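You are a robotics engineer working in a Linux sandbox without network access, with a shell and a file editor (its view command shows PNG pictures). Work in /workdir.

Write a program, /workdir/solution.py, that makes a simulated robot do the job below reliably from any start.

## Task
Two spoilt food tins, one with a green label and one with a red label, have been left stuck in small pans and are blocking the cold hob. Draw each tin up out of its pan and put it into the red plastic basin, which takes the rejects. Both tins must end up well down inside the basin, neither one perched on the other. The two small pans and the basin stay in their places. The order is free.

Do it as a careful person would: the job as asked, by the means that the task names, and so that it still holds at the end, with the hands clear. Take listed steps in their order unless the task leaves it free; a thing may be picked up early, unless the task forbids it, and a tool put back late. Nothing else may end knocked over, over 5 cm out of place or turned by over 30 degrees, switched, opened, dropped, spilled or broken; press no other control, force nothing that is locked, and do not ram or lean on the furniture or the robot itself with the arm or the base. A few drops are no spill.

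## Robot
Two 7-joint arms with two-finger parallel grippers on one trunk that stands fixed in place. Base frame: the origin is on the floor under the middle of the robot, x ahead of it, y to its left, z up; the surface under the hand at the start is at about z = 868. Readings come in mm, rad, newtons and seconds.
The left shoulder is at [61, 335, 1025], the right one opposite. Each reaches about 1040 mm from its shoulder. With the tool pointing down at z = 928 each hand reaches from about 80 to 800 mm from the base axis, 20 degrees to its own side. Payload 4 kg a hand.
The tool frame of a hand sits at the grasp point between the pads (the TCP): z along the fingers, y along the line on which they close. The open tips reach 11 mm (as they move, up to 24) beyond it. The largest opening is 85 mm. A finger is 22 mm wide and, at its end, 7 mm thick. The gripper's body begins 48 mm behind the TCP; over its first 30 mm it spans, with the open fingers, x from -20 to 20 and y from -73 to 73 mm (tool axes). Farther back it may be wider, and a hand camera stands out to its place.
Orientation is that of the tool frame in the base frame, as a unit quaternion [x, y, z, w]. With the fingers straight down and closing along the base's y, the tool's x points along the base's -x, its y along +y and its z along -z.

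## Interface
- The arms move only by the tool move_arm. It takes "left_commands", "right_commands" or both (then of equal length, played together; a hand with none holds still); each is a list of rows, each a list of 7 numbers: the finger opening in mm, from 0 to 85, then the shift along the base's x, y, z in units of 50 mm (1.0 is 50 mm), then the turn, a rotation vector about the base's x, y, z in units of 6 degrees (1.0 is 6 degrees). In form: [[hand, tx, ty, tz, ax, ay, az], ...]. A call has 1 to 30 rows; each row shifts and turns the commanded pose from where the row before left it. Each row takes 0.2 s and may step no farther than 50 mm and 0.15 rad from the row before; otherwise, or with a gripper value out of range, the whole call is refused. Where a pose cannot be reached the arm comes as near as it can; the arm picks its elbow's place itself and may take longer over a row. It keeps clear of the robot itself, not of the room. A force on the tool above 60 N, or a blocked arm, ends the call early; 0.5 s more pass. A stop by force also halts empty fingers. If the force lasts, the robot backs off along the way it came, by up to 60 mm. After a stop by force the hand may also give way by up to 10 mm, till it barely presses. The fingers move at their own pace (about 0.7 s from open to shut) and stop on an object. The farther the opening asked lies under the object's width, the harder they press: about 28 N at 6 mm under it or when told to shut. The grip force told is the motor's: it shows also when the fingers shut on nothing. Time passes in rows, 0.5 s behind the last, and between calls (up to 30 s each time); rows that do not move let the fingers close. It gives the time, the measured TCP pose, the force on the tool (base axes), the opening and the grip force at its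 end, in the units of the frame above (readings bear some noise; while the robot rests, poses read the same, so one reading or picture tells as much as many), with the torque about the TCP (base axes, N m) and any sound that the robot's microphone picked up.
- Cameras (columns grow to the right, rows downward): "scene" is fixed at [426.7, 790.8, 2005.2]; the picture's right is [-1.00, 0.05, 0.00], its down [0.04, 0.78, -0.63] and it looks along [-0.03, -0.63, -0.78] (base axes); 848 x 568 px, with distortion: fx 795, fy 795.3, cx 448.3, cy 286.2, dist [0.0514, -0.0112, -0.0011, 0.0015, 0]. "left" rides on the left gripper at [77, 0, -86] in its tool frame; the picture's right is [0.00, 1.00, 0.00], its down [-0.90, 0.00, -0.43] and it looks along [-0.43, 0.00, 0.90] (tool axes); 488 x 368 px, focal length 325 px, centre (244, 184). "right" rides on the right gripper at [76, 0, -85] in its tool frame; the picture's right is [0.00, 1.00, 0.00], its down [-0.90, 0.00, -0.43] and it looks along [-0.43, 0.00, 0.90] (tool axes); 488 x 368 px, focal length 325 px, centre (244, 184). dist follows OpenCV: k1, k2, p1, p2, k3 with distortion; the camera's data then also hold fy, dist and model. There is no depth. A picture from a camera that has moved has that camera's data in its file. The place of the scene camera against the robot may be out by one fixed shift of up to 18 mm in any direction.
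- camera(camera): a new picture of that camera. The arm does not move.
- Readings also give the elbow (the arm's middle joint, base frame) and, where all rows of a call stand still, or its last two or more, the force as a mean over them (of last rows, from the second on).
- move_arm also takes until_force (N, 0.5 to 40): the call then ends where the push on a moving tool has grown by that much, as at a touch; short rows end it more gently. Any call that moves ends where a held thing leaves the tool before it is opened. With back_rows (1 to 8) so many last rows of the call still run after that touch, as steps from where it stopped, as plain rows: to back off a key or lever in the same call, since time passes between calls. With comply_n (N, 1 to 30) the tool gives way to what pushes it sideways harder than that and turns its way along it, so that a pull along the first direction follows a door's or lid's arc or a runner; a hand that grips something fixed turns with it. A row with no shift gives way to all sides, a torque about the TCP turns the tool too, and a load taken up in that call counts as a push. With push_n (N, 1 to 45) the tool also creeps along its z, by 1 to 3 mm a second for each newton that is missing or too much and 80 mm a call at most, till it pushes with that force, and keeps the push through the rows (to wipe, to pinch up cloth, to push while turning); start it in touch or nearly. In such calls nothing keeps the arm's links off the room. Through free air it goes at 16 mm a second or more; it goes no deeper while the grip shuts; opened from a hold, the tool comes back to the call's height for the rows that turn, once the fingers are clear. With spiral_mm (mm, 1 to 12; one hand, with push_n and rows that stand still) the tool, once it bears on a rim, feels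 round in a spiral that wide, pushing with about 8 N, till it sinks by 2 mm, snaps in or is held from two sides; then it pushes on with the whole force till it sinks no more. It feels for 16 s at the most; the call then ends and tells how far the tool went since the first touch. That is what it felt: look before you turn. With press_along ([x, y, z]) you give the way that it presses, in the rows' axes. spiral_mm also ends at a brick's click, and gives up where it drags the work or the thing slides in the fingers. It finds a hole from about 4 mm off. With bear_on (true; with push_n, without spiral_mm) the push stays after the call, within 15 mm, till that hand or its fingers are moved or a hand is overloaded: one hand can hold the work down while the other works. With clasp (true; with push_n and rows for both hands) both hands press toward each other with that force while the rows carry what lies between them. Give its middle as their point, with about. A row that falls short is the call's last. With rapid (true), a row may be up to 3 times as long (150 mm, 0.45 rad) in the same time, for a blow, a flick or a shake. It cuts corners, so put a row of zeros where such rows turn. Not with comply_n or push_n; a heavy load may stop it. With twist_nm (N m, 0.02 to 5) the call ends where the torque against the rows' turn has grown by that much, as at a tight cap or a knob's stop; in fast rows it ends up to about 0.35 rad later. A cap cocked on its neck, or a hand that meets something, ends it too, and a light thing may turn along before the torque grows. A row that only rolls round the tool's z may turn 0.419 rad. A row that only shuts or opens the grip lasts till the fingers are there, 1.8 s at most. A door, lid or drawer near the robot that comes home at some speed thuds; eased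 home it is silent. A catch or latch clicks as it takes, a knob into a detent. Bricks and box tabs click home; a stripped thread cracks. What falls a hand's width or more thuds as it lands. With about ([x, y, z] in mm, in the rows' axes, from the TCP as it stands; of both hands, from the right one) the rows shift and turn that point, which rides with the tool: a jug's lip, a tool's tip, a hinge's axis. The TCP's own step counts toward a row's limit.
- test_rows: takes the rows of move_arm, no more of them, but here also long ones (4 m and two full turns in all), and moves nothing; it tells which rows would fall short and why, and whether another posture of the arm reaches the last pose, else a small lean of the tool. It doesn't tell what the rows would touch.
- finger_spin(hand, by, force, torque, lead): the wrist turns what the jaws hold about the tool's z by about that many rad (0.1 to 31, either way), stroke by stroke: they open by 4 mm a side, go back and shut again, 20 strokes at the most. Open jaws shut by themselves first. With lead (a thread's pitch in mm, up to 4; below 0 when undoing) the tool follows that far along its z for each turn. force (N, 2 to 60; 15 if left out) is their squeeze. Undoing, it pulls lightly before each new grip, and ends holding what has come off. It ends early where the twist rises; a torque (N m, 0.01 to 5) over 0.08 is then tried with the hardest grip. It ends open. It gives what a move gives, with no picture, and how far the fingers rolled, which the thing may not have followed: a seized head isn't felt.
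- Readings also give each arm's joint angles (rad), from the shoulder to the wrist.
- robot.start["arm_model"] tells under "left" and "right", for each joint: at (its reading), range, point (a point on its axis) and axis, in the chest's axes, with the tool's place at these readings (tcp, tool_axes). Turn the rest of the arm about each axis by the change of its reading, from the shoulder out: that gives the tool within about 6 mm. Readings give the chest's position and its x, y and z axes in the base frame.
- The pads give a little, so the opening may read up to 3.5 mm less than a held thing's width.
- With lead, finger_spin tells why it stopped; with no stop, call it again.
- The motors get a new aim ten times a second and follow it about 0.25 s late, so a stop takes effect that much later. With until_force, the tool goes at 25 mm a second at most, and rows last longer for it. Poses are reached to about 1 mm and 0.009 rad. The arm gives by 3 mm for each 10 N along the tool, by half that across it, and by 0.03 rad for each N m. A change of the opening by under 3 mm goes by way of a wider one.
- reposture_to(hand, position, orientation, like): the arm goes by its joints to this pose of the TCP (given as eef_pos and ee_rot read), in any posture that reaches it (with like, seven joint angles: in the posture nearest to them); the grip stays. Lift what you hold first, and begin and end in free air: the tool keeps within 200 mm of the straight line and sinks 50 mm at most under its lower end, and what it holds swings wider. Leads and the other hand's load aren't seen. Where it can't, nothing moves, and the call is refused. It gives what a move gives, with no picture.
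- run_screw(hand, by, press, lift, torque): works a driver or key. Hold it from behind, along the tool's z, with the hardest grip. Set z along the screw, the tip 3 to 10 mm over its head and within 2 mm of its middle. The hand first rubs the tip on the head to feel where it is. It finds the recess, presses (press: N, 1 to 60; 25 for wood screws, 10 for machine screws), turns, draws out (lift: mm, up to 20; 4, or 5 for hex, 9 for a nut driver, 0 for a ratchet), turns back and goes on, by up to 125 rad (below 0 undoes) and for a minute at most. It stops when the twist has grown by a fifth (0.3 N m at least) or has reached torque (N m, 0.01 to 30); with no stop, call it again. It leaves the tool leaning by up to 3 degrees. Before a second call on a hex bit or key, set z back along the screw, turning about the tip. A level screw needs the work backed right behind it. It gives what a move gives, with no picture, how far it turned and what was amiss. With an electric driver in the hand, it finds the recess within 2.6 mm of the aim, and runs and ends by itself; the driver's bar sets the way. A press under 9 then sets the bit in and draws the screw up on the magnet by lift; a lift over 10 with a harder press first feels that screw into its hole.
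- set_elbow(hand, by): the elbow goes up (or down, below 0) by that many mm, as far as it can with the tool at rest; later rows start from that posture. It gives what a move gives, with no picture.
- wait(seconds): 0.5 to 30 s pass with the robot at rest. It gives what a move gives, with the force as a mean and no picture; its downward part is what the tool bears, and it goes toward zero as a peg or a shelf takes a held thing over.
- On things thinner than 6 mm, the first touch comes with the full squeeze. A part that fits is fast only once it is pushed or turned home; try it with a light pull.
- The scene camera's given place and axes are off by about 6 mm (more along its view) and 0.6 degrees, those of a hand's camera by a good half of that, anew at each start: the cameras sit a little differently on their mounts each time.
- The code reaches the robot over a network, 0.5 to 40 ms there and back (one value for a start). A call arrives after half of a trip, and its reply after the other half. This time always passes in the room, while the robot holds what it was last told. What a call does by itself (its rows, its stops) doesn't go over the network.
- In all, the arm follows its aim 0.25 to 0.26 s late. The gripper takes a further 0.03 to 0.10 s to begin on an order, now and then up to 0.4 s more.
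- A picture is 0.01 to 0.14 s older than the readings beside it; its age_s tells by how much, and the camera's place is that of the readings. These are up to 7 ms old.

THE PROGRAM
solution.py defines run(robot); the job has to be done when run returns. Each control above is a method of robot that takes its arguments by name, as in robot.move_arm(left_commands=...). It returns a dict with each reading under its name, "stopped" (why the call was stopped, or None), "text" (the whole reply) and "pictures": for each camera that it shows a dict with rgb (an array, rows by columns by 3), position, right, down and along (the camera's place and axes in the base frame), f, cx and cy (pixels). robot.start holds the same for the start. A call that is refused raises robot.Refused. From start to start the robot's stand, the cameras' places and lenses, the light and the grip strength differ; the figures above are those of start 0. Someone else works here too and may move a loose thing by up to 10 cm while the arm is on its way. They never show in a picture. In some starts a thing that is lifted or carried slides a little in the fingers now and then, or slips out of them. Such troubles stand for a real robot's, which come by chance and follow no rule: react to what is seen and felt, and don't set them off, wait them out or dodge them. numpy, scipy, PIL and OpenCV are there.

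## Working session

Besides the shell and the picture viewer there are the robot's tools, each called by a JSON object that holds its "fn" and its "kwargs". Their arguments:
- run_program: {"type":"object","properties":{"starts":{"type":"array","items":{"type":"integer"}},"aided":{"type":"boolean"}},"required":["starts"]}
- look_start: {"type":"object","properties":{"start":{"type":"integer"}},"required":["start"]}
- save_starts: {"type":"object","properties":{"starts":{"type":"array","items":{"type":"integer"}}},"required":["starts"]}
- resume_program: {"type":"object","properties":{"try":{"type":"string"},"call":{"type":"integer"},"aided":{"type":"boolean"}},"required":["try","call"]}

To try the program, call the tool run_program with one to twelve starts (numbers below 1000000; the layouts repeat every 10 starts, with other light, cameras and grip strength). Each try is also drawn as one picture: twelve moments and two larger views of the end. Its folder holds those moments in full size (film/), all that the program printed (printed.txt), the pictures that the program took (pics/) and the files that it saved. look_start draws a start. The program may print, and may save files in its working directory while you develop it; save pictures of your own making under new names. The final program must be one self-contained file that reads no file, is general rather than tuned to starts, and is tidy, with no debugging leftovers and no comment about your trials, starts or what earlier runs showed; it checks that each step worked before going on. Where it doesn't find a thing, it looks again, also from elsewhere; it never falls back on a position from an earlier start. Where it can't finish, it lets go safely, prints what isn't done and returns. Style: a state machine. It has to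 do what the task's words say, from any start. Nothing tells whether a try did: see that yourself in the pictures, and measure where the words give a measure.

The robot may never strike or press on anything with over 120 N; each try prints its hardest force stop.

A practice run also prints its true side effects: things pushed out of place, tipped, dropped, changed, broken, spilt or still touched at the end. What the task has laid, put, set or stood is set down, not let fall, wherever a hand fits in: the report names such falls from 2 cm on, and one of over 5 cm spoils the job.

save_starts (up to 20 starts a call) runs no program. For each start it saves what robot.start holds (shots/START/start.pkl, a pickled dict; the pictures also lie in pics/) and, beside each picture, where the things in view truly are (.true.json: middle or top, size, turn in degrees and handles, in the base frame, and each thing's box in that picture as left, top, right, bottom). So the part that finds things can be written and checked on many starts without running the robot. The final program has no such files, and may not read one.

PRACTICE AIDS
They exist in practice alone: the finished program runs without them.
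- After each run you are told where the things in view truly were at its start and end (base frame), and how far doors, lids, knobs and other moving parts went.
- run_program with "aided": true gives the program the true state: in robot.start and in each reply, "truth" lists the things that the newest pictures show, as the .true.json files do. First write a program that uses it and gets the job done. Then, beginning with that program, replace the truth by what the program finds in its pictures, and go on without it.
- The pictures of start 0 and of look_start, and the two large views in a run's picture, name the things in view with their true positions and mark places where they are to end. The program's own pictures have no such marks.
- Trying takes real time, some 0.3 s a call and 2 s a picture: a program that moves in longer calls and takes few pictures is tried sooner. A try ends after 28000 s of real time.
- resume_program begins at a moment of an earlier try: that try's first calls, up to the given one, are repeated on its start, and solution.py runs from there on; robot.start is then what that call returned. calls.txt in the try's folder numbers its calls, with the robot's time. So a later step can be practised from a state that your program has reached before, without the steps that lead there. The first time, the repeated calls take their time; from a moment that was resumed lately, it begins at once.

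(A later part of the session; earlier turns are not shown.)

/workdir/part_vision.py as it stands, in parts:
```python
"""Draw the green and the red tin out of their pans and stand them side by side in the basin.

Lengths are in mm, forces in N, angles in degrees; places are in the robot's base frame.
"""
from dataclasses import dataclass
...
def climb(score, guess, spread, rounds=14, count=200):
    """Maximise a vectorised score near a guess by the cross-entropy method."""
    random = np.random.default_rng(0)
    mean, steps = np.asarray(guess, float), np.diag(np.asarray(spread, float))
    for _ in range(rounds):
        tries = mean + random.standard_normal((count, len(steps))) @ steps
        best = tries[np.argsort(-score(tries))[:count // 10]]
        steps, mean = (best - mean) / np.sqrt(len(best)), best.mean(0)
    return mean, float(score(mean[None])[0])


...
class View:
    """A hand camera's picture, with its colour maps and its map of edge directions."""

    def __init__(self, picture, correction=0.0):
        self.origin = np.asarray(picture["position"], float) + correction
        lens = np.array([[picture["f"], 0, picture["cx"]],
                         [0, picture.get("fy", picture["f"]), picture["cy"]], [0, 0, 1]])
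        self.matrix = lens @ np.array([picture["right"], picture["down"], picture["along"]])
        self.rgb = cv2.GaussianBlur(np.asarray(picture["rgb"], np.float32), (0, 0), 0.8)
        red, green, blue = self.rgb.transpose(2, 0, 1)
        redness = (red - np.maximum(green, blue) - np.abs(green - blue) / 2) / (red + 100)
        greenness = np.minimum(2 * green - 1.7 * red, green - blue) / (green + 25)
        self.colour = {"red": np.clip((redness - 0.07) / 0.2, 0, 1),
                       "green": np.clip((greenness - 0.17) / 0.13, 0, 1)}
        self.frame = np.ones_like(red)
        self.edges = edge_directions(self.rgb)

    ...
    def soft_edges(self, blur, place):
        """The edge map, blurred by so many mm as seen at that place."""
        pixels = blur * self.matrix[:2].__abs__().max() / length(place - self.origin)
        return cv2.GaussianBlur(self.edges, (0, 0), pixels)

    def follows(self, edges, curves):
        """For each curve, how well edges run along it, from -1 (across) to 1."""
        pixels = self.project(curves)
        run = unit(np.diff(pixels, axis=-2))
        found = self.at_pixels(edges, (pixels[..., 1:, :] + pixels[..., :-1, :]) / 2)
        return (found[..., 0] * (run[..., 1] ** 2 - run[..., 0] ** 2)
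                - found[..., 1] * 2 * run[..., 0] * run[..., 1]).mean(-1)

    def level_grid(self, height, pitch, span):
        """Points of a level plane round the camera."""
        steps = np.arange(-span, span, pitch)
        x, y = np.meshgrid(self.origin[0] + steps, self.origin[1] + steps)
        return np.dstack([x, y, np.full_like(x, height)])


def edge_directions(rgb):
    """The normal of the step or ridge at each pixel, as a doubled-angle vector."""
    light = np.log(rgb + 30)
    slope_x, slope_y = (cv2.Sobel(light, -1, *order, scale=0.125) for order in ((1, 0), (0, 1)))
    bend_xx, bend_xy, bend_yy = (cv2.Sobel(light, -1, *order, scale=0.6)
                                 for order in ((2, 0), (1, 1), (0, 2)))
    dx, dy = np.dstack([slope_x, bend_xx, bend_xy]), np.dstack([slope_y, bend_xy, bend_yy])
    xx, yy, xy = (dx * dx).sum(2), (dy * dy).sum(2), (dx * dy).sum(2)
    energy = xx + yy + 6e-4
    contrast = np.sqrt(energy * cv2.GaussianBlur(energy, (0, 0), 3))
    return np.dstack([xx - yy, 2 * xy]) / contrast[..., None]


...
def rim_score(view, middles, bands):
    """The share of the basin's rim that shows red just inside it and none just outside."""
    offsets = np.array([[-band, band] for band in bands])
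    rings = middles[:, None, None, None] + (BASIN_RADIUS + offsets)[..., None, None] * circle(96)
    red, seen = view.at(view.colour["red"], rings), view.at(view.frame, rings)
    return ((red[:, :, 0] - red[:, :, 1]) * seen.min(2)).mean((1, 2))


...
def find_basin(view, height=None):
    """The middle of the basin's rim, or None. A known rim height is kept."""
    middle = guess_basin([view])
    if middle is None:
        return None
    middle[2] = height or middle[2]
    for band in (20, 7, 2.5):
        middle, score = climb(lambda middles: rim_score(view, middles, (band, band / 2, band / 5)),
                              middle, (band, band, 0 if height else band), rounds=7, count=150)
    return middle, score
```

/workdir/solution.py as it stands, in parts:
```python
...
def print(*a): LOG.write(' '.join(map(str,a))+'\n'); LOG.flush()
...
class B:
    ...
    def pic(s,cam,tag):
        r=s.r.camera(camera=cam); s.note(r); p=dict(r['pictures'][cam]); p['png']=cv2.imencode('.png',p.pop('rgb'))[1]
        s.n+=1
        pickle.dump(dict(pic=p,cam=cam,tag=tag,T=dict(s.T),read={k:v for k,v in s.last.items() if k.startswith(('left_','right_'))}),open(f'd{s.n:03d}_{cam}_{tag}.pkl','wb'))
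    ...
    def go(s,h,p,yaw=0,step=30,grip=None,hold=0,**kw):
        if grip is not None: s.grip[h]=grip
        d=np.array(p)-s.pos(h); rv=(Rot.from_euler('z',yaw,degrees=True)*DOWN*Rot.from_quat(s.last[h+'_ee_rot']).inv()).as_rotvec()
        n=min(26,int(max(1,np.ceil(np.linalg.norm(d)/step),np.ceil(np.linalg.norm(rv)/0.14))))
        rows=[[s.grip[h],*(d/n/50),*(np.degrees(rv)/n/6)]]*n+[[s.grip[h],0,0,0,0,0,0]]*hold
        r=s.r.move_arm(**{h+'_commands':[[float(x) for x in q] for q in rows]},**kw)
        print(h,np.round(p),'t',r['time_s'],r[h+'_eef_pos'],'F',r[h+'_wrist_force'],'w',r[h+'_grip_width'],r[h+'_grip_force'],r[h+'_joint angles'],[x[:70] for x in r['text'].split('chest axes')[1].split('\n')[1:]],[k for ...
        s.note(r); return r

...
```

```bash
cd /workdir && cp part_vision.py part_vision_old.py && cat > final.py <<'E'
"""Draw the green and the red tin out of their pans and stand them side by side in the basin.

Lengths are in mm, forces in N, angles in degrees; places are in the robot's base frame.
"""
from collections import Counter
from dataclasses import dataclass
from enum import Enum, auto
from typing import Optional

import cv2
import numpy as np
from scipy.spatial.transform import Rotation

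ORIGIN = np.zeros(3)
LEFT = np.array([0.0, 1.0, 0.0])
UP = np.array([0.0, 0.0, 1.0])
ALONG_TOOL = np.array([0.0, 0.0, 1.0])
FINGERS_DOWN = Rotation.from_quat([0, 1, 0, 0])

# The things
TIN_RADIUS = 36.6
TIN_HEIGHT = 108.0
TIN_WEIGHT = 4.5
LABEL_EDGES = np.array([8.0, 100.0])
# Circles of a lid as (radius, depth under the seam, weight): ridges count for, flats against.
LID_RINGS = np.array([(16.5, 3.0, -0.5), (20.8, 3.0, 1.0), (24.5, 3.0, -1.0), (28.1, 3.0, 1.0),
                      (31.7, 3.0, -0.5), (TIN_RADIUS, 1.0, 0.7)])
BASIN_RADIUS = 126.0
BASIN_DEPTH = 87.0
WORKTOP = 868.0
HOB_RISE = 70.0  # things on the hob stand at most this far over the worktop

# The robot
SHOULDER = np.array([60.0, 330.0, 1025.0])
WRIST_REACH = 728.0
WRIST_TO_TCP = 310.0
OPEN, SHUT = 85.0, 0.0
MAX_ROWS = 30

# The plan
TRAVEL_HEIGHT = WORKTOP + 262.0  # over the tins, with the arm under the cooker hood
LOOK_YAW = 15.0
WORK_YAW = 90.0  # the fingers close across the row in which the tins are to stand
HOVER = 60.0
GRASP_DEPTH = 24.0
CLEARANCE = 14.0
SPOT_OFFSET = 43.0
TOUCH = 5.0
MAX_VISITS = 10

# Least scores at which a match in a picture is believed
LID_MATCH = 1.0
HOLD_MATCH = 2.0
RIM_MATCH = 0.2


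class Setback(Exception):
    """A step did not work."""


# ---------------------------------------------------------------- geometry

def unit(vector):
    return vector / np.maximum(np.linalg.norm(vector, axis=-1, keepdims=True), 1e-9)


def length(vector):
    return float(np.linalg.norm(vector))


def level_distance(one, other):
    return length((one - other)[:2])


def at_height(place, height):
    return np.array([place[0], place[1], height])


def circle(count):
    angles = np.linspace(0, 2 * np.pi, count + 1)
    return np.column_stack([np.cos(angles), np.sin(angles), 0 * angles])


def climb(score, guess, spread, rounds=7, count=150):
    """Maximise a vectorised score near a guess by the cross-entropy method."""
    random = np.random.default_rng(0)
    mean, steps = np.asarray(guess, float), np.diag(np.asarray(spread, float))
    for _ in range(rounds):
        samples = mean + random.standard_normal((count, len(steps))) @ steps
        best = samples[np.argsort(-score(samples))[:count // 10]]
        steps, mean = (best - mean) / np.sqrt(len(best)), best.mean(0)
    return mean, float(score(mean[None])[0])


# ---------------------------------------------------------------- seeing

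def edge_directions(rgb):
    """The normal of the step or ridge at each pixel, as a doubled-angle vector."""
    light = np.log(rgb + 30)
    slope_x, slope_y = (cv2.Sobel(light, -1, *order, scale=0.125) for order in ((1, 0), (0, 1)))
    bend_xx, bend_xy, bend_yy = (cv2.Sobel(light, -1, *order, scale=0.6)
                                 for order in ((2, 0), (1, 1), (0, 2)))
    dx, dy = np.dstack([slope_x, bend_xx, bend_xy]), np.dstack([slope_y, bend_xy, bend_yy])
    xx, yy, xy = (dx * dx).sum(2), (dy * dy).sum(2), (dx * dy).sum(2)
    energy = xx + yy + 6e-4
    contrast = np.sqrt(energy * cv2.GaussianBlur(energy, (0, 0), 3))
    return np.dstack([xx - yy, 2 * xy]) / contrast[..., None]


def sample(field, pixels):
    rows = pixels.reshape(len(pixels), -1, 2).astype(np.float32)
    values = cv2.remap(field, rows, None, cv2.INTER_LINEAR)
    return values.reshape(pixels.shape[:-1] + field.shape[2:])


class View:
    """A hand camera's picture, with its colour maps and its map of edge directions."""

    def __init__(self, picture, camera_shift=ORIGIN):
        self.origin = np.asarray(picture["position"], float) + camera_shift
        self.focal = picture["f"]
        lens = np.array([[self.focal, 0, picture["cx"]],
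                         [0, picture.get("fy", self.focal), picture["cy"]], [0, 0, 1]])
        self.matrix = lens @ np.array([picture["right"], picture["down"], picture["along"]])
        self.rgb = cv2.GaussianBlur(np.asarray(picture["rgb"], np.float32), (0, 0), 0.8)
        red, green, blue = self.rgb.transpose(2, 0, 1)
        redness = (red - np.maximum(green, blue) - np.abs(green - blue) / 2) / (red + 100)
        greenness = np.minimum(2 * green - 1.7 * red, green - blue) / (green + 25)
        self.colour = {"red": np.clip((redness - 0.07) / 0.2, 0, 1),
                       "green": np.clip((greenness - 0.17) / 0.13, 0, 1)}
        self.frame = np.ones_like(red)
        self.edges = edge_directions(self.rgb)

    def project(self, points):
        image = (points - self.origin) @ self.matrix.T
        return image[..., :2] / np.maximum(image[..., 2:], 1.0)

    def at(self, field, points):
        return sample(field, self.project(points))

    def soft_edges(self, blur, place):
        """The edge map, blurred by so many mm as seen at that place."""
        return cv2.GaussianBlur(self.edges, (0, 0), blur * self.focal / length(place - self.origin))

    def follows(self, edges, curves):
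        """For each curve, how well edges run along it, from -1 (across) to 1."""
        pixels = self.project(curves)
        way = unit(np.diff(pixels, axis=-2))
        found = sample(edges, (pixels[..., 1:, :] + pixels[..., :-1, :]) / 2)
        return (found[..., 0] * (way[..., 1] ** 2 - way[..., 0] ** 2)
                - found[..., 1] * 2 * way[..., 0] * way[..., 1]).mean(-1)

    def level_grid(self, height, pitch, span):
        """Points of a level plane round the camera."""
        steps = np.arange(-span, span, pitch)
        x, y = np.meshgrid(self.origin[0] + steps, self.origin[1] + steps)
        return np.dstack([x, y, np.full_like(x, height)])


def find_patch(views, colour, radius, basin=None):
    """Roughly where a disc holds the most of a colour and the least else, outside the basin."""
    pitch = 5.0
    grid = views[0].level_grid(WORKTOP + BASIN_DEPTH + HOB_RISE / 2, pitch, 800)
    share = sum(view.at(view.colour[colour] - 0.25, grid) for view in views)
    share /= np.maximum(sum(view.at(view.frame, grid) for view in views), 1)
    if basin is not None:
        share[np.linalg.norm(grid - basin, axis=2) < BASIN_RADIUS + 30] = 0
    disc = cv2.getStructuringElement(cv2.MORPH_ELLIPSE, (2 * round(radius / pitch) + 1,) * 2)
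    match = cv2.filter2D(share, -1, disc / disc.sum())
    return grid.reshape(-1, 3)[match.argmax()] if match.max() > 0.12 else None


def rim_score(view, middles, band):
    """The share of the basin's rim that shows red just inside it and none just outside."""
    radii = BASIN_RADIUS + band * np.outer([1.0, 0.5, 0.2], [-1, 1])
    rings = middles[:, None, None, None] + radii[..., None, None] * circle(96)
    red, seen = view.at(view.colour["red"], rings), view.at(view.frame, rings)
    return ((red[:, :, 0] - red[:, :, 1]) * seen.min(2)).mean((1, 2))


def find_basin(view):
    """The middle of the basin's rim, or None."""
    middle = find_patch([view], "red", BASIN_RADIUS)
    if middle is None:
        return None
    for band in (20, 7, 2.5):
        middle, score = climb(lambda middles: rim_score(view, middles, band), middle, [band] * 3)
    return middle if score > RIM_MATCH else None


def tin_points(view, tops, axes, radius, drop, angle):
    """Points of many tins in cylinder coordinates; angle 0 (rad) faces the camera."""
    sight = view.origin - tops
    front = unit(sight - axes * (sight * axes).sum(1, keepdims=True))
    top, axis, front, side = (v[:, None, None] for v in (tops, axes, front, np.cross(axes, front)))
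    radius, drop, angle = (np.asarray(v, float)[..., None] for v in (radius, drop, angle))
    return top - drop * axis + radius * (np.cos(angle) * front + np.sin(angle) * side)


def visible_half_angle(view, tops, axes):
    away = np.linalg.norm(np.cross(view.origin - tops, axes), axis=1)
    return np.arccos(TIN_RADIUS / np.maximum(away, TIN_RADIUS + 0.1))[:, None, None]


def lid_score(view, edges, tops, axes):
    rings = tin_points(view, tops, axes, LID_RINGS[:, :1], LID_RINGS[:, 1:2],
                       np.linspace(0, 2 * np.pi, 61))
    return view.follows(edges, rings) @ LID_RINGS[:, 2]


def body_score(view, edges, tops, axes):
    half = visible_half_angle(view, tops, axes)
    flanks = tin_points(view, tops, axes, TIN_RADIUS, np.linspace(0, TIN_HEIGHT, 25),
                        half * np.array([[-1.0], [1.0]]))
    hoops = tin_points(view, tops, axes, TIN_RADIUS, LABEL_EDGES[:, None],
                       half * np.linspace(-1, 1, 25))
    return view.follows(edges, flanks).mean(1) + view.follows(edges, hoops).mean(1)


def label_colour(view, top):
    """The colour of the label under a level lid, or None."""
    tops, axes = top[None], UP[None]
    label = tin_points(view, tops, axes, TIN_RADIUS, np.linspace(18, 90, 8)[:, None],
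                       visible_half_angle(view, tops, axes) * np.linspace(-0.8, 0.8, 9))
    share, colour = max((view.at(field, label).mean(), colour)
                        for colour, field in view.colour.items())
    return colour if share > 0.25 else None


def fit_lid(view, top):
    """How well a level lid matches near a place, and its middle."""
    for blur, spread in ((1.8, (2, 2, 5)), (1.0, (0.7, 0.7, 1.5))):
        edges = view.soft_edges(blur, top)
        top, score = climb(lambda tops: lid_score(view, edges, tops, UP[None]), top, spread)
    return score, top


def find_lids(view):
    """The middles of the level lids in a view."""
    pitch = 1.25
    x, y = np.meshgrid(*[np.arange(-32, 33) * pitch] * 2)
    radius = np.hypot(x, y) + 1e-6
    profile = sum(weight * np.exp(-0.5 * ((radius - ring) / 1.6) ** 2) / ring
                  for ring, _, weight in LID_RINGS)
    kernels = profile * (x * x - y * y) / radius ** 2, profile * 2 * x * y / radius ** 2
    peaks = []
    for height in WORKTOP + TIN_HEIGHT + np.arange(0, HOB_RISE, 9):
        grid = view.level_grid(height, pitch, 1.5 * (view.origin[2] - height))
        edges = edge_directions(view.at(view.rgb, grid))
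        match = sum(cv2.filter2D(edges[..., k], -1, kernels[k]) for k in (0, 1))
        is_peak = (match == cv2.dilate(match, np.ones((41, 41)))) & (match > 4)
        peaks += zip(match[is_peak], grid[is_peak])
    places = []
    for _, place in sorted(peaks, key=lambda peak: -peak[0]):
        if all(level_distance(place, other) > TIN_RADIUS for other in places):
            places.append(place)
    fits = (fit_lid(view, place) for place in places[:4])
    return [top for score, top in fits if score > LID_MATCH]


def lid_near(lids, place):
    return next((lid for lid in lids if level_distance(lid, place) < TIN_RADIUS), None)


def fit_tin_in_hand(view, tcp, rotation):
    """The top and the axis of a tin between the fingers, or None. It may pivot on the pads."""
    back, aside = rotation.apply([-ALONG_TOOL, [1, 0, 0]])

    def axes(poses):
        pivot = np.radians(poses[..., 3:])
        return np.cos(pivot) * back + np.sin(pivot) * aside

    def refine(pose, blur, spread):
        near, far = (view.soft_edges(blur, tcp + rise * back) for rise in (20, -50))
        return climb(lambda poses: lid_score(view, near, poses[:, :3], axes(poses))
                     + body_score(view, far, poses[:, :3], axes(poses)), pose, spread, 8, 250)

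    for depth in (GRASP_DEPTH, GRASP_DEPTH / 2, 0.0):
        pose, _ = refine([*(tcp + depth * back), 0.0], 1.5, (3, 3, 7, 2))
        pose, score = refine(pose, 0.6, (0.7, 0.7, 1, 1))
        if score > HOLD_MATCH:
            return pose[:3], axes(pose)
    return None


# ---------------------------------------------------------------- moving

class Arm:
    """One arm with its gripper and its camera."""

    def __init__(self, robot, side):
        self.robot, self.side = robot, side
        self.sign = 1 if side == "left" else -1
        self.shoulder = SHOULDER * [1, self.sign, 1]
        self.readings = robot.start
        self.opening = OPEN
        self.camera_shift = ORIGIN
        self.calibrated = False

    def read(self, name):
        return np.asarray(self.readings[f"{self.side}_{name}"], float)

    @property
    def position(self):
        return self.read("eef_pos")

    @property
    def rotation(self):
        return Rotation.from_quat(self.read("ee_rot"))

    @property
    def holding(self):
        return self.opening == SHUT and self.read("grip_width") > TIN_RADIUS

    def where(self, point):
        """The place of a point that is given in the tool's frame."""
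        return self.position + self.rotation.apply(point)

    def attitude(self, yaw, lean=0.0):
        """Yaw swings the camera inward from the robot's side; lean tips the wrist away from it."""
        return Rotation.from_euler("ZY", [self.sign * yaw, lean], degrees=True) * FINGERS_DOWN

    def look(self):
        picture = self.robot.camera(camera=self.side)["pictures"][self.side]
        return View(picture, self.rotation.apply(self.camera_shift))

    def play(self, shift, turn, count, **options):
        """Shift and turn (rad) the tool in so many equal rows; tell why it stopped, if it did."""
        row = np.r_[self.opening, shift / count / 50, np.degrees(turn) / count / 6].tolist()
        for done in range(0, count, MAX_ROWS):
            options[f"{self.side}_commands"] = [row] * min(MAX_ROWS, count - done)
            self.readings = self.robot.move_arm(**options)
            if self.readings["stopped"]:
                break
        return self.readings["stopped"]

    def path(self, place, rotation, point, step):
        """The shift, turn and rows to a pose, leant toward the shoulder if the reach needs it."""
        axis = unit(np.cross(UP, self.shoulder - place))
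        for lean in np.radians(np.arange(0, 31, 2)):
            leant = Rotation.from_rotvec(lean * axis) * rotation
            tcp = place - leant.apply(point)
            if length(tcp - leant.apply(WRIST_TO_TCP * ALONG_TOOL) - self.shoulder) < WRIST_REACH:
                shift, turn = tcp - self.position, (leant * self.rotation.inv()).as_rotvec()
                return shift, turn, 1 + int(max(length(shift) / step, length(turn) / 0.14))
        raise Setback(f"the {self.side} hand cannot reach far enough")

    def move(self, place, rotation, point=ORIGIN, step=30.0):
        """Bring a point of the tool's frame to a place through free air."""
        shift, turn, count = self.path(place, rotation, point, step)
        goal = self.position + shift
        stopped = self.play(shift, turn, count)
        if stopped or length(self.position - goal) > 12:
            raise Setback(stopped or f"the {self.side} hand fell short of its goal")

    def feel(self, place, rotation, point=ORIGIN, step=5.0):
        """Like move, but slowly and only as far as a touch; tell whether it stopped."""
        return bool(self.play(*self.path(place, rotation, point, step), until_force=TOUCH))

    def grip(self, opening):
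        self.opening = opening
        self.play(ORIGIN, ORIGIN, 4)
        return float(self.read("grip_width"))

    def load(self):
        """The downward force on the resting tool."""
        self.readings = self.robot.wait(seconds=0.5)
        return -self.read("mean force")[2]

    def rise(self):
        self.move(at_height(self.position, TRAVEL_HEIGHT), self.rotation)

    def park(self):
        place = at_height(self.shoulder + [260, 0, 0], TRAVEL_HEIGHT)
        if length(self.position - place) > 20:
            self.rise()
            self.move(place, self.attitude(LOOK_YAW))


def viewpoints(near):
    """Places from which to look down on the hob: over the given one, then ever farther off."""
    grid = [np.array([x, y, TRAVEL_HEIGHT]) for x in (340, 460, 580) for y in range(-350, 351, 140)]
    return [at_height(near, TRAVEL_HEIGHT), *sorted(grid, key=lambda p: level_distance(p, near))]


# ---------------------------------------------------------------- the job

class State(Enum):
    SURVEY = auto()
    CHOOSE = auto()
    SEARCH = auto()
    CALIBRATE = auto()
    AIM = auto()
    GRASP = auto()
    LIFT = auto()
    CARRY = auto()
    LOWER = auto()
    RELEASE = auto()
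    INSPECT = auto()
    RECOVER = auto()
    GIVE_UP = auto()
    FINISH = auto()
    DONE = auto()


@dataclass(eq=False)
class Tin:
    colour: str
    top: Optional[np.ndarray] = None  # the middle of its lid, as last seen standing
    stowed: bool = False
    given_up: bool = False
    trouble: str = "it was not found"


class Job:
    """The state machine: each state is the method of that name and returns the next state."""

    def __init__(self, robot):
        self.robot = robot
        self.arms = [Arm(robot, "left"), Arm(robot, "right")]
        self.tins = [Tin("green"), Tin("red")]
        self.arm, self.tin = self.arms[0], self.tins[0]
        self.basin = None  # the middle of its rim
        self.empty_load = 0.0
        self.foot = ORIGIN  # the middle of the held tin's bottom, in the tool's frame
        self.upright = FINGERS_DOWN  # the tool's rotation at which the held tin is upright

    def run(self):
        state, visits = State.SURVEY, Counter()
        while state is not State.DONE:
            visits[self.tin, state] += 1
            if visits[self.tin, state] > MAX_VISITS and not self.tin.given_up:
                state = State.GIVE_UP
            state = self.step(state)

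    def step(self, state):
        try:
            return getattr(self, state.name.lower())()
        except (Setback, self.robot.Refused) as setback:
            self.tin.trouble = str(setback)
            return State.FINISH if state is State.GIVE_UP else State.RECOVER

    # ---- helpers

    @property
    def other_tin(self):
        return next(tin for tin in self.tins if tin is not self.tin)

    @property
    def floor(self):
        return self.basin[2] - BASIN_DEPTH

    def take_arm(self, place):
        """Go on with the arm on that side, once the other one is out of its way."""
        self.arm, idle = self.arms if place[1] > 0 else reversed(self.arms)
        idle.park()

    def look_from(self, place):
        self.take_arm(place)
        self.arm.move(place, self.arm.attitude(LOOK_YAW))
        return self.arm.look()

    def hover_over_tin(self, yaw, lean=0.0):
        """Point the hand at the lid from close by and tell where it shows."""
        self.arm.move(self.tin.top, self.arm.attitude(yaw, lean), HOVER * ALONG_TOOL)
        top = lid_near(find_lids(self.arm.look()), self.tin.top)
        if top is None:
            raise Setback("it is no longer where it was seen")
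        return top

    def measure_hold(self, view):
        """See how the tin sits between the fingers."""
        rotation = self.arm.rotation
        pose = fit_tin_in_hand(view, self.arm.position, rotation)
        if pose is None:
            raise Setback("it does not show between the fingers")
        top, axis = rotation.inv().apply([pose[0] - self.arm.position, pose[1]])
        self.foot = top - TIN_HEIGHT * axis
        pivot = np.degrees(np.arcsin(axis[0]))
        self.upright = self.arm.attitude(WORK_YAW, pivot if abs(pivot) > 2.5 else 0.0)

    def measure_basin(self, view):
        """See where the basin and a tin in it are now; tell whether the view shows them."""
        basin, other = find_basin(view), self.other_tin
        if basin is None:
            return False
        if other.stowed:
            other.top = other.top + basin - self.basin
        self.basin = basin
        if other.stowed:
            lids = [lid for lid in find_lids(view) if self.stands_in_basin(lid)]
            if not lids:
                return False
            other.top = lids[0]
        return True

    def stands_in_basin(self, top):
        return (level_distance(top, self.basin) < BASIN_RADIUS / 2
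                and abs(top[2] - TIN_HEIGHT - self.floor) < 15)

    def spot(self):
        """Where on the basin's floor the tin is to stand, with room for the other one."""
        if self.other_tin.stowed:
            way = unit(at_height(self.basin - self.other_tin.top, 0))
        else:
            way = np.copysign(LEFT, self.tin.top - self.basin)
        return at_height(self.basin + SPOT_OFFSET * way, self.floor)

    def carry_height(self):
        """The height of the held tin's foot that clears the pans, the basin and the other tin."""
        return max(self.tin.top[2], self.floor + TIN_HEIGHT) + CLEARANCE

    # ---- states

    def survey(self):
        """Find the basin and, by their colours, roughly where the tins are."""
        views = [View(self.robot.start["pictures"][arm.side]) for arm in self.arms]
        between_hands = np.mean([arm.position for arm in self.arms], axis=0)
        for arm in self.arms:
            arm.park()
        patch = find_patch(views, "red", BASIN_RADIUS)
        for place in viewpoints(between_hands if patch is None else patch - [60, 0, 0]):
            views.append(self.look_from(place))
            self.basin = find_basin(views[-1])
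            if self.basin is not None:
                for tin in self.tins:
                    patch = find_patch(views, tin.colour, TIN_RADIUS / 3, self.basin)
                    tin.top = self.basin if patch is None else patch
                return State.CHOOSE
        for tin in self.tins:
            tin.trouble = "the basin was not found"
        return State.FINISH

    def choose(self):
        for tin in self.tins:
            if not (tin.stowed or tin.given_up):
                self.tin = tin
                return State.SURVEY if self.basin is None else State.SEARCH
        return State.FINISH

    def search(self):
        """Look for a lid over a label of the tin's colour."""
        for place in viewpoints(self.tin.top):
            view = self.look_from(place)
            for lid in find_lids(view):
                if label_colour(view, lid) == self.tin.colour:
                    self.tin.top = lid
                    self.take_arm(lid)
                    return State.AIM if self.arm.calibrated else State.CALIBRATE
        self.tin.trouble = "it was not found standing anywhere on the hob"
        return State.GIVE_UP

    def calibrate(self):
        """Find the camera's shift on its mount from how the lid seems to move as the hand turns."""
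        equations, sightings = [], []
        for yaw, lean in ((LOOK_YAW, 0), (WORK_YAW, 25), (WORK_YAW, -5)):
            sightings.extend(self.hover_over_tin(yaw, lean))
            equations.extend(np.hstack([np.eye(3), -self.arm.rotation.as_matrix()]))
        solution = np.linalg.lstsq(equations, sightings, rcond=None)[0]
        if length(equations @ solution - sightings) > 3 or length(solution[3:]) > 22:
            raise Setback("the views of its lid do not agree")
        self.tin.top, self.arm.camera_shift = solution[:3], solution[3:]
        self.arm.calibrated = True
        return State.AIM

    def aim(self):
        """Centre the open hand over the lid."""
        self.tin.top = self.hover_over_tin(WORK_YAW)
        if level_distance(self.tin.top, self.arm.where(HOVER * ALONG_TOOL)) > 6:
            return State.AIM
        self.empty_load = self.arm.load()
        return State.GRASP

    def grasp(self):
        """Slide the fingers down beside the tin, short of the pan, and shut them."""
        arm, top = self.arm, self.tin.top
        down = arm.attitude(WORK_YAW)
        arm.move(top + GRASP_DEPTH * UP, down)
        if arm.feel(top - GRASP_DEPTH * UP, down):
            arm.move(at_height(top, arm.position[2] + 5), down)
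        if arm.position[2] > top[2] - 4:
            raise Setback("the fingers do not get down beside it")
        self.measure_hold(arm.look())
        if length(self.foot[:2]) > 7:
            raise Setback("it is not in the middle between the fingers")
        if abs(arm.grip(SHUT) - 2 * TIN_RADIUS) > 3:
            arm.grip(OPEN)
            raise Setback("the fingers did not shut on the tin alone")
        return State.LIFT

    def lift(self):
        """Draw the tin straight up, and weigh it to be sure that the pan stayed behind."""
        arm = self.arm
        stand = arm.where(self.foot)
        arm.move(at_height(stand, self.carry_height()), arm.rotation, self.foot, step=20.0)
        weight = arm.load() - self.empty_load
        if not arm.holding:
            raise Setback("it slipped out of the fingers")
        if weight > 1.4 * TIN_WEIGHT:
            arm.feel(stand, arm.attitude(WORK_YAW), self.foot)
            arm.grip(OPEN)
            raise Setback("the pan came up with it")
        return State.CARRY

    def carry(self):
        """Bring the tin over its spot, and look how it hangs and whether the spot is still there."""
        arm = self.arm
        for yaw in (WORK_YAW, LOOK_YAW, 2 * WORK_YAW - LOOK_YAW):
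            arm.move(at_height(self.spot(), self.carry_height()), arm.attitude(yaw), self.foot)
            view = arm.look()
            self.measure_hold(view)
            if self.measure_basin(view):
                on_spot = level_distance(arm.where(self.foot), self.spot()) < 20
                return State.LOWER if on_spot else State.CARRY
        raise Setback("no free spot shows in the basin")

    def lower(self):
        """Lower the tin till the basin's floor bears it."""
        arm, spot = self.arm, self.spot()
        arm.move(at_height(spot, self.carry_height()), self.upright, self.foot)
        touched = (arm.feel(spot + 15 * UP, self.upright, self.foot)
                   or arm.feel(spot - 15 * UP, self.upright, self.foot, step=3.0))
        if not arm.holding:
            raise Setback("it slipped out of the fingers")
        self.measure_hold(arm.look())
        if not touched or arm.where(self.foot)[2] > self.floor + 10:
            raise Setback("it did not come to rest on the basin's floor")
        return State.RELEASE

    def release(self):
        self.tin.top = self.arm.where(self.foot) + TIN_HEIGHT * UP
        if self.arm.grip(OPEN) < OPEN - 3:
            raise Setback("the fingers did not open")
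        self.arm.rise()
        return State.INSPECT

    def inspect(self):
        """Look into the basin and note which tins stand on its floor."""
        for tin in self.tins:
            tin.stowed = False
        for offset in ([-50, 0, 0], [-50, 40 * self.arm.sign, 0], [0, 0, 0]):
            self.arm.move(at_height(self.basin + offset, TRAVEL_HEIGHT), self.arm.attitude(LOOK_YAW))
            view = self.arm.look()
            basin = find_basin(view)
            if basin is None:
                continue
            self.basin = basin
            lids = {label_colour(view, lid): lid for lid in find_lids(view)}
            for tin in self.tins:
                if tin.colour in lids:
                    tin.top, tin.stowed = lids[tin.colour], self.stands_in_basin(lids[tin.colour])
            if all(tin.stowed or not self.stands_in_basin(tin.top) for tin in self.tins):
                break
        return State.CHOOSE

    def recover(self):
        """Get back into free air and take the tin up again from where things stand."""
        arm = self.arm
        arm.load()
        if arm.holding:
            arm.move(at_height(arm.where(self.foot), self.carry_height()), arm.rotation, self.foot)
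            return State.CARRY
        lost_over_basin = arm.opening == SHUT and level_distance(arm.position, self.basin) < BASIN_RADIUS
        arm.grip(OPEN)
        arm.rise()
        return State.INSPECT if lost_over_basin else State.CHOOSE

    def give_up(self):
        """Leave this tin; if it is in the hand, stand it back where it was taken from."""
        arm = self.arm
        self.tin.given_up = True
        if arm.holding:
            arm.rise()
            arm.move(at_height(self.tin.top, self.carry_height()), self.upright, self.foot)
            arm.feel(at_height(self.tin.top, WORKTOP), self.upright, self.foot)
        arm.grip(OPEN)
        arm.rise()
        return State.CHOOSE

    def finish(self):
        """Take the hands clear and say what is not done."""
        for arm in self.arms:
            try:
                arm.park()
            except (Setback, self.robot.Refused) as setback:
                print(f"Not done: the {arm.side} hand is not parked ({setback}).")
        for tin in self.tins:
            if not tin.stowed:
                print(f"Not done: the {tin.colour} tin does not stand in the basin ({tin.trouble}).")
        return State.DONE


def run(robot):
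    Job(robot).run()
E
cat > devwrap.py <<'E'


# ======== development wrapper
import time as _t, traceback as _tb
_LOG = open('log.txt', 'w')
np.set_printoptions(precision=1, suppress=True, linewidth=200)
def _log(*a): _LOG.write(' '.join(map(str, a)) + '\n'); _LOG.flush()
_step = Job.step
def _logged_step(self, state):
    before = self.tin.trouble; self.tin.trouble = None; tin = self.tin
    nxt = _step(self, state)
    a = self.arm
    _log(f"{a.readings['time_s']:6.1f} {tin.colour:5} {a.side:5} {state.name:9}->{nxt.name:9} tcp{a.position} w{a.read('grip_width')} top{self.tin.top} basin{self.basin} foot{self.foot}", 'shift%s' % a.camera_shift if state.name == 'CALIBRATE' else '', ('SETBACK ' + tin.trouble) if tin.trouble else '')
    if tin.trouble is None: tin.trouble = before
    return nxt
Job.step = _logged_step
_play = Arm.play
def _logged_play(self, *a, **k):
    r = _play(self, *a, **k)
    extra = [x[:110] for x in self.readings['text'].split('chest axes')[1].split('\n')[1:] if x.strip()]
    if r or extra: _log('        stop', self.position, self.read('wrist_force'), extra)
    return r
Arm.play = _logged_play
_load = Arm.load
def _logged_load(self):
    r = _load(self); _log('        load %.2f' % r, 'grip', self.read('grip_force')); return r
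Arm.load = _logged_load
_climb = climb
_scores = []
def climb(*a, **k):
    r = _climb(*a, **k); _scores.append(r[1]); return r
def _wrap(name, every):
    f = globals()[name]
    def g(*a, **k):
        _scores.clear(); r = f(*a, **k); _log('        ' + name, r, ['%.2f' % s for s in _scores[every - 1::every]]); return r
    globals()[name] = g
_wrap('find_lids', 2); _wrap('find_basin', 3); _wrap('fit_tin_in_hand', 2)
E
cat final.py devwrap.py > solution.py
cat > t8.py <<'E'
from final import *
import pickle,json,glob
np.set_printoptions(precision=0,suppress=True,linewidth=200)
for s in range(20):
    d=pickle.load(open(f'shots/{s}/start.pkl','rb'))
    T={}
    for f in glob.glob(f'shots/{s}/**/*.true.json',recursive=True):
        j=json.load(open(f)); j=j if isinstance(j,list) else j.get('things',j)
        for t in j:
            c=t.get('centre')
            if 'basin' in t['name']: T['basin']=np.array(c)
    B=T['basin'];G=B+[-93,213,0];R=B+[-92,-255,0]
    views=[View(d['pictures'][k]) for k in ('left','right')]
    b=find_patch(views,'red',BASIN_RADIUS)
    out=[b-B]
    for c,X in (('green',G),('red',R)):
        p=find_patch(views,c,TIN_RADIUS/3,b); out.append(None if p is None else (p-X)[:2])
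    print(s,*out)
E
OMP_NUM_THREADS=1 python3 t8.py
```

```text
0 [-2. -3. 32.] [-34.   9.] [-40.  17.]
1 [ 0. -1. 32.] [-32. -14.] [-38.   9.]
2 [ 2. -3. 32.] [-35.  -1.] [-31.  17.]
3 [-1.  4. 32.] [-43.   1.] [-34.  14.]
4 [ 2. -1. 32.] [-35.   1.] [-31.   9.]
5 [-1. -5. 32.] [-43.  -3.] [-39.   5.]
6 [ 1.  2. 32.] [-41.  -1.] [-37.   7.]
7 [-10.  -7.  32.] [-42.  10.] [-43.   8.]
8 [-1. -0. 32.] [-43.   2.] [-34.  10.]
9 [ 2. -4. 32.] [-40.   8.] [-31.   6.]
10 [-2.  0. 32.] [-40.  -3.] [-40.  15.]
11 [ 4.  1. 32.] [-38.  -2.] [-34.   1.]
12 [-3.  4. 32.] [-45.   0.] [-36.  14.]
13 [-3.  1. 32.] [-40.  -2.] [-36.  11.]
14 [ 6. -1. 32.] [-46.  -9.] [-26.   9.]
15 [-1.  0. 32.] [-43.   2.] [-34.  10.]
16 [ 3. -1. 32.] [-39.   6.] [-40.  14.]
17 [-3. -9. 32.] [-40.  13.] [-36.  11.]
18 [ 4. -0. 32.] [-38.   2.] [-39.  10.]
19 [ 2.  0. 32.] [-40.   2.] [-31.   6.]
```

{"fn": "run_program", "kwargs": {"starts": [20,21,22]}}

```text
start 20: the program ran to its end; ended at 102 s after 64 calls; force stops 0; side effects: none; picture: runs/005_start20/film.png
truly, at the start (base frame, mm): food tin middle [427.0, 283.0, 970.0], turned -180.0 degrees; plastic basin middle [520.0, 70.0, 958.0], turned -180.0 degrees; food tin middle [428.0, -185.0, 970.0], turned 180.0 degrees; steel milk pot middle [427.0, 283.0, 952.0], turned -180.0 degrees; old milk pan middle [428.0, -147.0, 964.0], turned 180.0 degrees; large burner cap middle [432.0, 292.0, 896.0], turned 180.0 degrees; small ring knob middle [304.0, -120.0, 876.0], turned to 0.0 degrees (shut 0.0, open 170.0); simmer ring knob middle [304.0, -48.0, 876.0], turned to 0.0 degrees (shut 0.0, open 170.0); hob spark button middle [309.0, -185.0, 872.0], slid to -0.0 (shut 0.0, open 4.0); medium ring knob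 middle [304.0, 170.0, 876.0], turned to 0.0 degrees (shut 0.0, open 170.0); wok ring knob middle [304.0, 27.0, 876.0], turned to 0.0 degrees (shut 0.0, open 170.0); near pan support middle [524.0, 289.0, 890.0], turned 180.0 degrees; far pan support middle [524.0, -178.0, 890.0], turned 180.0 degrees; large ring knob middle [304.0, 99.0, 876.0], turned to 0.0 degrees (shut 0.0, open 170.0); wok pan support middle [513.0, 70.0, 890.0], turned 180.0 degrees; medium burner cap middle [612.0, 295.0, 896.0], turned 180.0 degrees
truly, at the end (base frame, mm): food tin middle [523.0, 115.0, 970.0], turned 180.0 degrees; plastic basin middle [520.0, 70.0, 958.0], turned -180.0 degrees; food tin middle [520.0, 24.0, 970.0], turned 180.0 degrees; steel milk pot middle [427.0, 283.0, 952.0], turned -180.0 degrees; large burner cap middle [432.0, 292.0, 896.0], turned 180.0 degrees; old milk pan middle [428.0, -147.0, 964.0], turned -180.0 degrees; hob spark button middle [309.0, -185.0, 872.0], slid to -0.0 (shut 0.0, open 4.0); medium ring knob middle [304.0, 170.0, 876.0], turned to 0.0 degrees (shut 0.0, open 170.0); fork middle [545.0, -465.0, 927.0], turned 180.0 degrees; near pan support middle [524.0, 289.0, 890.0], turned -180.0 degrees; small ring knob middle [304.0, -120.0, 876.0], turned to 0.0 degrees (shut 0.0, open 170.0); large ring knob middle [304.0, 99.0, 876.0], turned to 0.0 degrees (shut 0.0, open 170.0); far pan support middle [524.0, -178.0, 890.0], turned 180.0 degrees; medium burner cap middle [612.0, 295.0, 896.0], turned 180.0 degrees; simmer ring knob middle [304.0, -48.0, 876.0], turned to 0.0 degrees (shut 0.0, open 170.0); wok ring knob middle [304.0, 27.0, 876.0], turned to 0.0 degrees (shut 0.0, open 170.0)
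truly, parts that move: small ring knob turns from 0 (shut) to 170 (open) degrees: 0 at the start, 0 to 0 on the way, 0 at the end; simmer ring knob turns from 0 (shut) to 170 (open) degrees: 0 at the start, 0 to 0 on the way, 0 at the end; hob spark button slides from 0 (shut) to 4 (open) mm: -0 at the start, -0 to -0 on the way, -0 at the end; medium ring knob turns from 0 (shut) to 170 (open) degrees: 0 at the start, 0 to 0 on the way, 0 at the end; wok ring knob turns from 0 (shut) to 170 (open) degrees: 0 at the start, 0 to 0 on the way, 0 at the end; large ring knob turns from 0 (shut) to 170 (open) degrees: 0 at the start, 0 to 0 on the way, 0 at the end

start 21: the program ran to its end; ended at 124 s after 77 calls; force stops 0; side effects: none; picture: runs/005_start21/film.png
truly, at the start (base frame, mm): food tin middle [477.0, 233.0, 970.0], turned 180.0 degrees; plastic basin middle [570.0, 20.0, 958.0], turned 180.0 degrees; food tin middle [478.0, -235.0, 970.0], turned 180.0 degrees; old milk pan middle [478.0, -197.0, 964.0], turned 180.0 degrees; simmer ring knob middle [354.0, -98.0, 876.0], turned to 0.0 degrees (shut 0.0, open 170.0); wok ring knob middle [354.0, -23.0, 876.0], turned to 0.0 degrees (shut 0.0, open 170.0); small ring knob middle [354.0, -170.0, 876.0], turned to 0.0 degrees (shut 0.0, open 170.0); steel milk pot middle [477.0, 233.0, 952.0], turned 180.0 degrees; large ring knob middle [354.0, 49.0, 876.0], turned to 0.0 degrees (shut 0.0, open 170.0); hob spark button middle [359.0, -235.0, 872.0], slid to -0.0 (shut 0.0, open 4.0); medium ring knob middle [354.0, 120.0, 876.0], turned to 0.0 degrees (shut 0.0, open 170.0); wok pan support middle [563.0, 20.0, 890.0], turned 180.0 degrees; large burner cap middle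 [482.0, 242.0, 896.0], turned 180.0 degrees; far pan support middle [574.0, -229.0, 890.0], turned 180.0 degrees; simmer burner cap middle [660.0, -225.0, 896.0], turned 180.0 degrees; near pan support middle [574.0, 239.0, 890.0], turned 180.0 degrees
truly, at the end (base frame, mm): food tin middle [571.0, 65.0, 970.0], turned 170.0 degrees; plastic basin middle [570.0, 20.0, 958.0], turned 180.0 degrees; food tin middle [571.0, -23.0, 970.0], turned 180.0 degrees; steel milk pot middle [478.0, 233.0, 952.0], turned -179.0 degrees; old milk pan middle [478.0, -197.0, 964.0], turned 180.0 degrees; hob spark button middle [359.0, -235.0, 872.0], slid to -0.0 (shut 0.0, open 4.0); large burner cap middle [482.0, 242.0, 896.0], turned 180.0 degrees; small ring knob middle [354.0, -170.0, 876.0], turned to 0.0 degrees (shut 0.0, open 170.0); medium ring knob middle [354.0, 120.0, 876.0], turned to 0.0 degrees (shut 0.0, open 170.0); simmer ring knob middle [354.0, -98.0, 876.0], turned to 0.0 degrees (shut 0.0, open 170.0); near pan support middle [574.0, 239.0, 890.0], turned 180.0 degrees; far pan support middle [574.0, -229.0, 890.0], turned 180.0 degrees; fork middle [595.0, -515.0, 927.0], turned 180.0 degrees; large ring knob middle [354.0, 49.0, 876.0], turned to 0.0 degrees (shut 0.0, open 170.0); wok ring knob middle [354.0, -23.0, 876.0], turned to 0.0 degrees (shut 0.0, open 170.0); medium burner cap middle [662.0, 245.0, 896.0], turned 180.0 degrees
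truly, parts that move: simmer ring knob turns from 0 (shut) to 170 (open) degrees: 0 at the start, 0 to 0 on the way, 0 at the end; wok ring knob turns from 0 (shut) to 170 (open) degrees: 0 at the start, 0 to 0 on the way, 0 at the end; small ring knob turns from 0 (shut) to 170 (open) degrees: 0 at the start, 0 to 0 on the way, 0 at the end; large ring knob turns from 0 (shut) to 170 (open) degrees: 0 at the start, 0 to 0 on the way, 0 at the end; hob spark button slides from 0 (shut) to 4 (open) mm: -0 at the start, -0 to -0 on the way, -0 at the end; medium ring knob turns from 0 (shut) to 170 (open) degrees: 0 at the start, 0 to 0 on the way, 0 at the end

start 22: the program ran to its end; ended at 102 s after 64 calls; force stops 0; side effects: none; picture: runs/005_start22/film.png
truly, at the start (base frame, mm): food tin middle [427.0, 233.0, 970.0], turned 180.0 degrees; plastic basin middle [520.0, 20.0, 958.0], turned 180.0 degrees; food tin middle [428.0, -235.0, 970.0], turned 180.0 degrees; old milk pan middle [428.0, -197.0, 964.0], turned 180.0 degrees; steel milk pot middle [427.0, 233.0, 952.0], turned 180.0 degrees; large burner cap middle [432.0, 242.0, 896.0], turned 180.0 degrees; simmer ring knob middle [304.0, -98.0, 876.0], turned to 0.0 degrees (shut 0.0, open 170.0); small ring knob middle [304.0, -170.0, 876.0], turned to 0.0 degrees (shut 0.0, open 170.0); medium ring knob middle [304.0, 120.0, 876.0], turned to 0.0 degrees (shut 0.0, open 170.0); wok ring knob middle [304.0, -23.0, 876.0], turned to 0.0 degrees (shut 0.0, open 170.0); hob spark button middle [309.0, -235.0, 872.0], slid to -0.0 (shut 0.0, open 4.0); large ring knob middle [304.0, 49.0, 876.0], turned to 0.0 degrees (shut 0.0, open 170.0); far pan support middle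 [524.0, -229.0, 890.0], turned 180.0 degrees; near pan support middle [524.0, 239.0, 890.0], turned 180.0 degrees; wok pan support middle [513.0, 20.0, 890.0], turned 180.0 degrees; simmer burner cap middle [610.0, -225.0, 896.0], turned 180.0 degrees
truly, at the end (base frame, mm): food tin middle [522.0, 66.0, 970.0], turned -174.0 degrees; plastic basin middle [520.0, 21.0, 958.0], turned 180.0 degrees; food tin middle [520.0, -23.0, 970.0], turned -180.0 degrees; steel milk pot middle [427.0, 233.0, 952.0], turned 180.0 degrees; old milk pan middle [428.0, -197.0, 964.0], turned 180.0 degrees; large burner cap middle [432.0, 242.0, 896.0], turned 180.0 degrees; hob spark button middle [309.0, -235.0, 872.0], slid to -0.0 (shut 0.0, open 4.0); small ring knob middle [304.0, -170.0, 876.0], turned to 0.0 degrees (shut 0.0, open 170.0); medium ring knob middle [304.0, 120.0, 876.0], turned to 0.0 degrees (shut 0.0, open 170.0); near pan support middle [524.0, 239.0, 890.0], turned 180.0 degrees; far pan support middle [524.0, -229.0, 890.0], turned 180.0 degrees; simmer ring knob middle [304.0, -98.0, 876.0], turned to 0.0 degrees (shut 0.0, open 170.0); fork middle [545.0, -515.0, 927.0], turned 180.0 degrees; large ring knob middle [304.0, 49.0, 876.0], turned to 0.0 degrees (shut 0.0, open 170.0); medium burner cap middle [612.0, 245.0, 896.0], turned 180.0 degrees; simmer burner cap middle [610.0, -225.0, 896.0], turned 180.0 degrees
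truly, parts that move: simmer ring knob turns from 0 (shut) to 170 (open) degrees: 0 at the start, 0 to 0 on the way, 0 at the end; small ring knob turns from 0 (shut) to 170 (open) degrees: 0 at the start, 0 to 0 on the way, 0 at the end; medium ring knob turns from 0 (shut) to 170 (open) degrees: 0 at the start, 0 to 0 on the way, 0 at the end; wok ring knob turns from 0 (shut) to 170 (open) degrees: 0 at the start, 0 to 0 on the way, 0 at the end; hob spark button slides from 0 (shut) to 4 (open) mm: -0 at the start, -0 to -0 on the way, -0 at the end; large ring knob turns from 0 (shut) to 170 (open) degrees: 0 at the start, 0 to 0 on the way, 0 at the end
```

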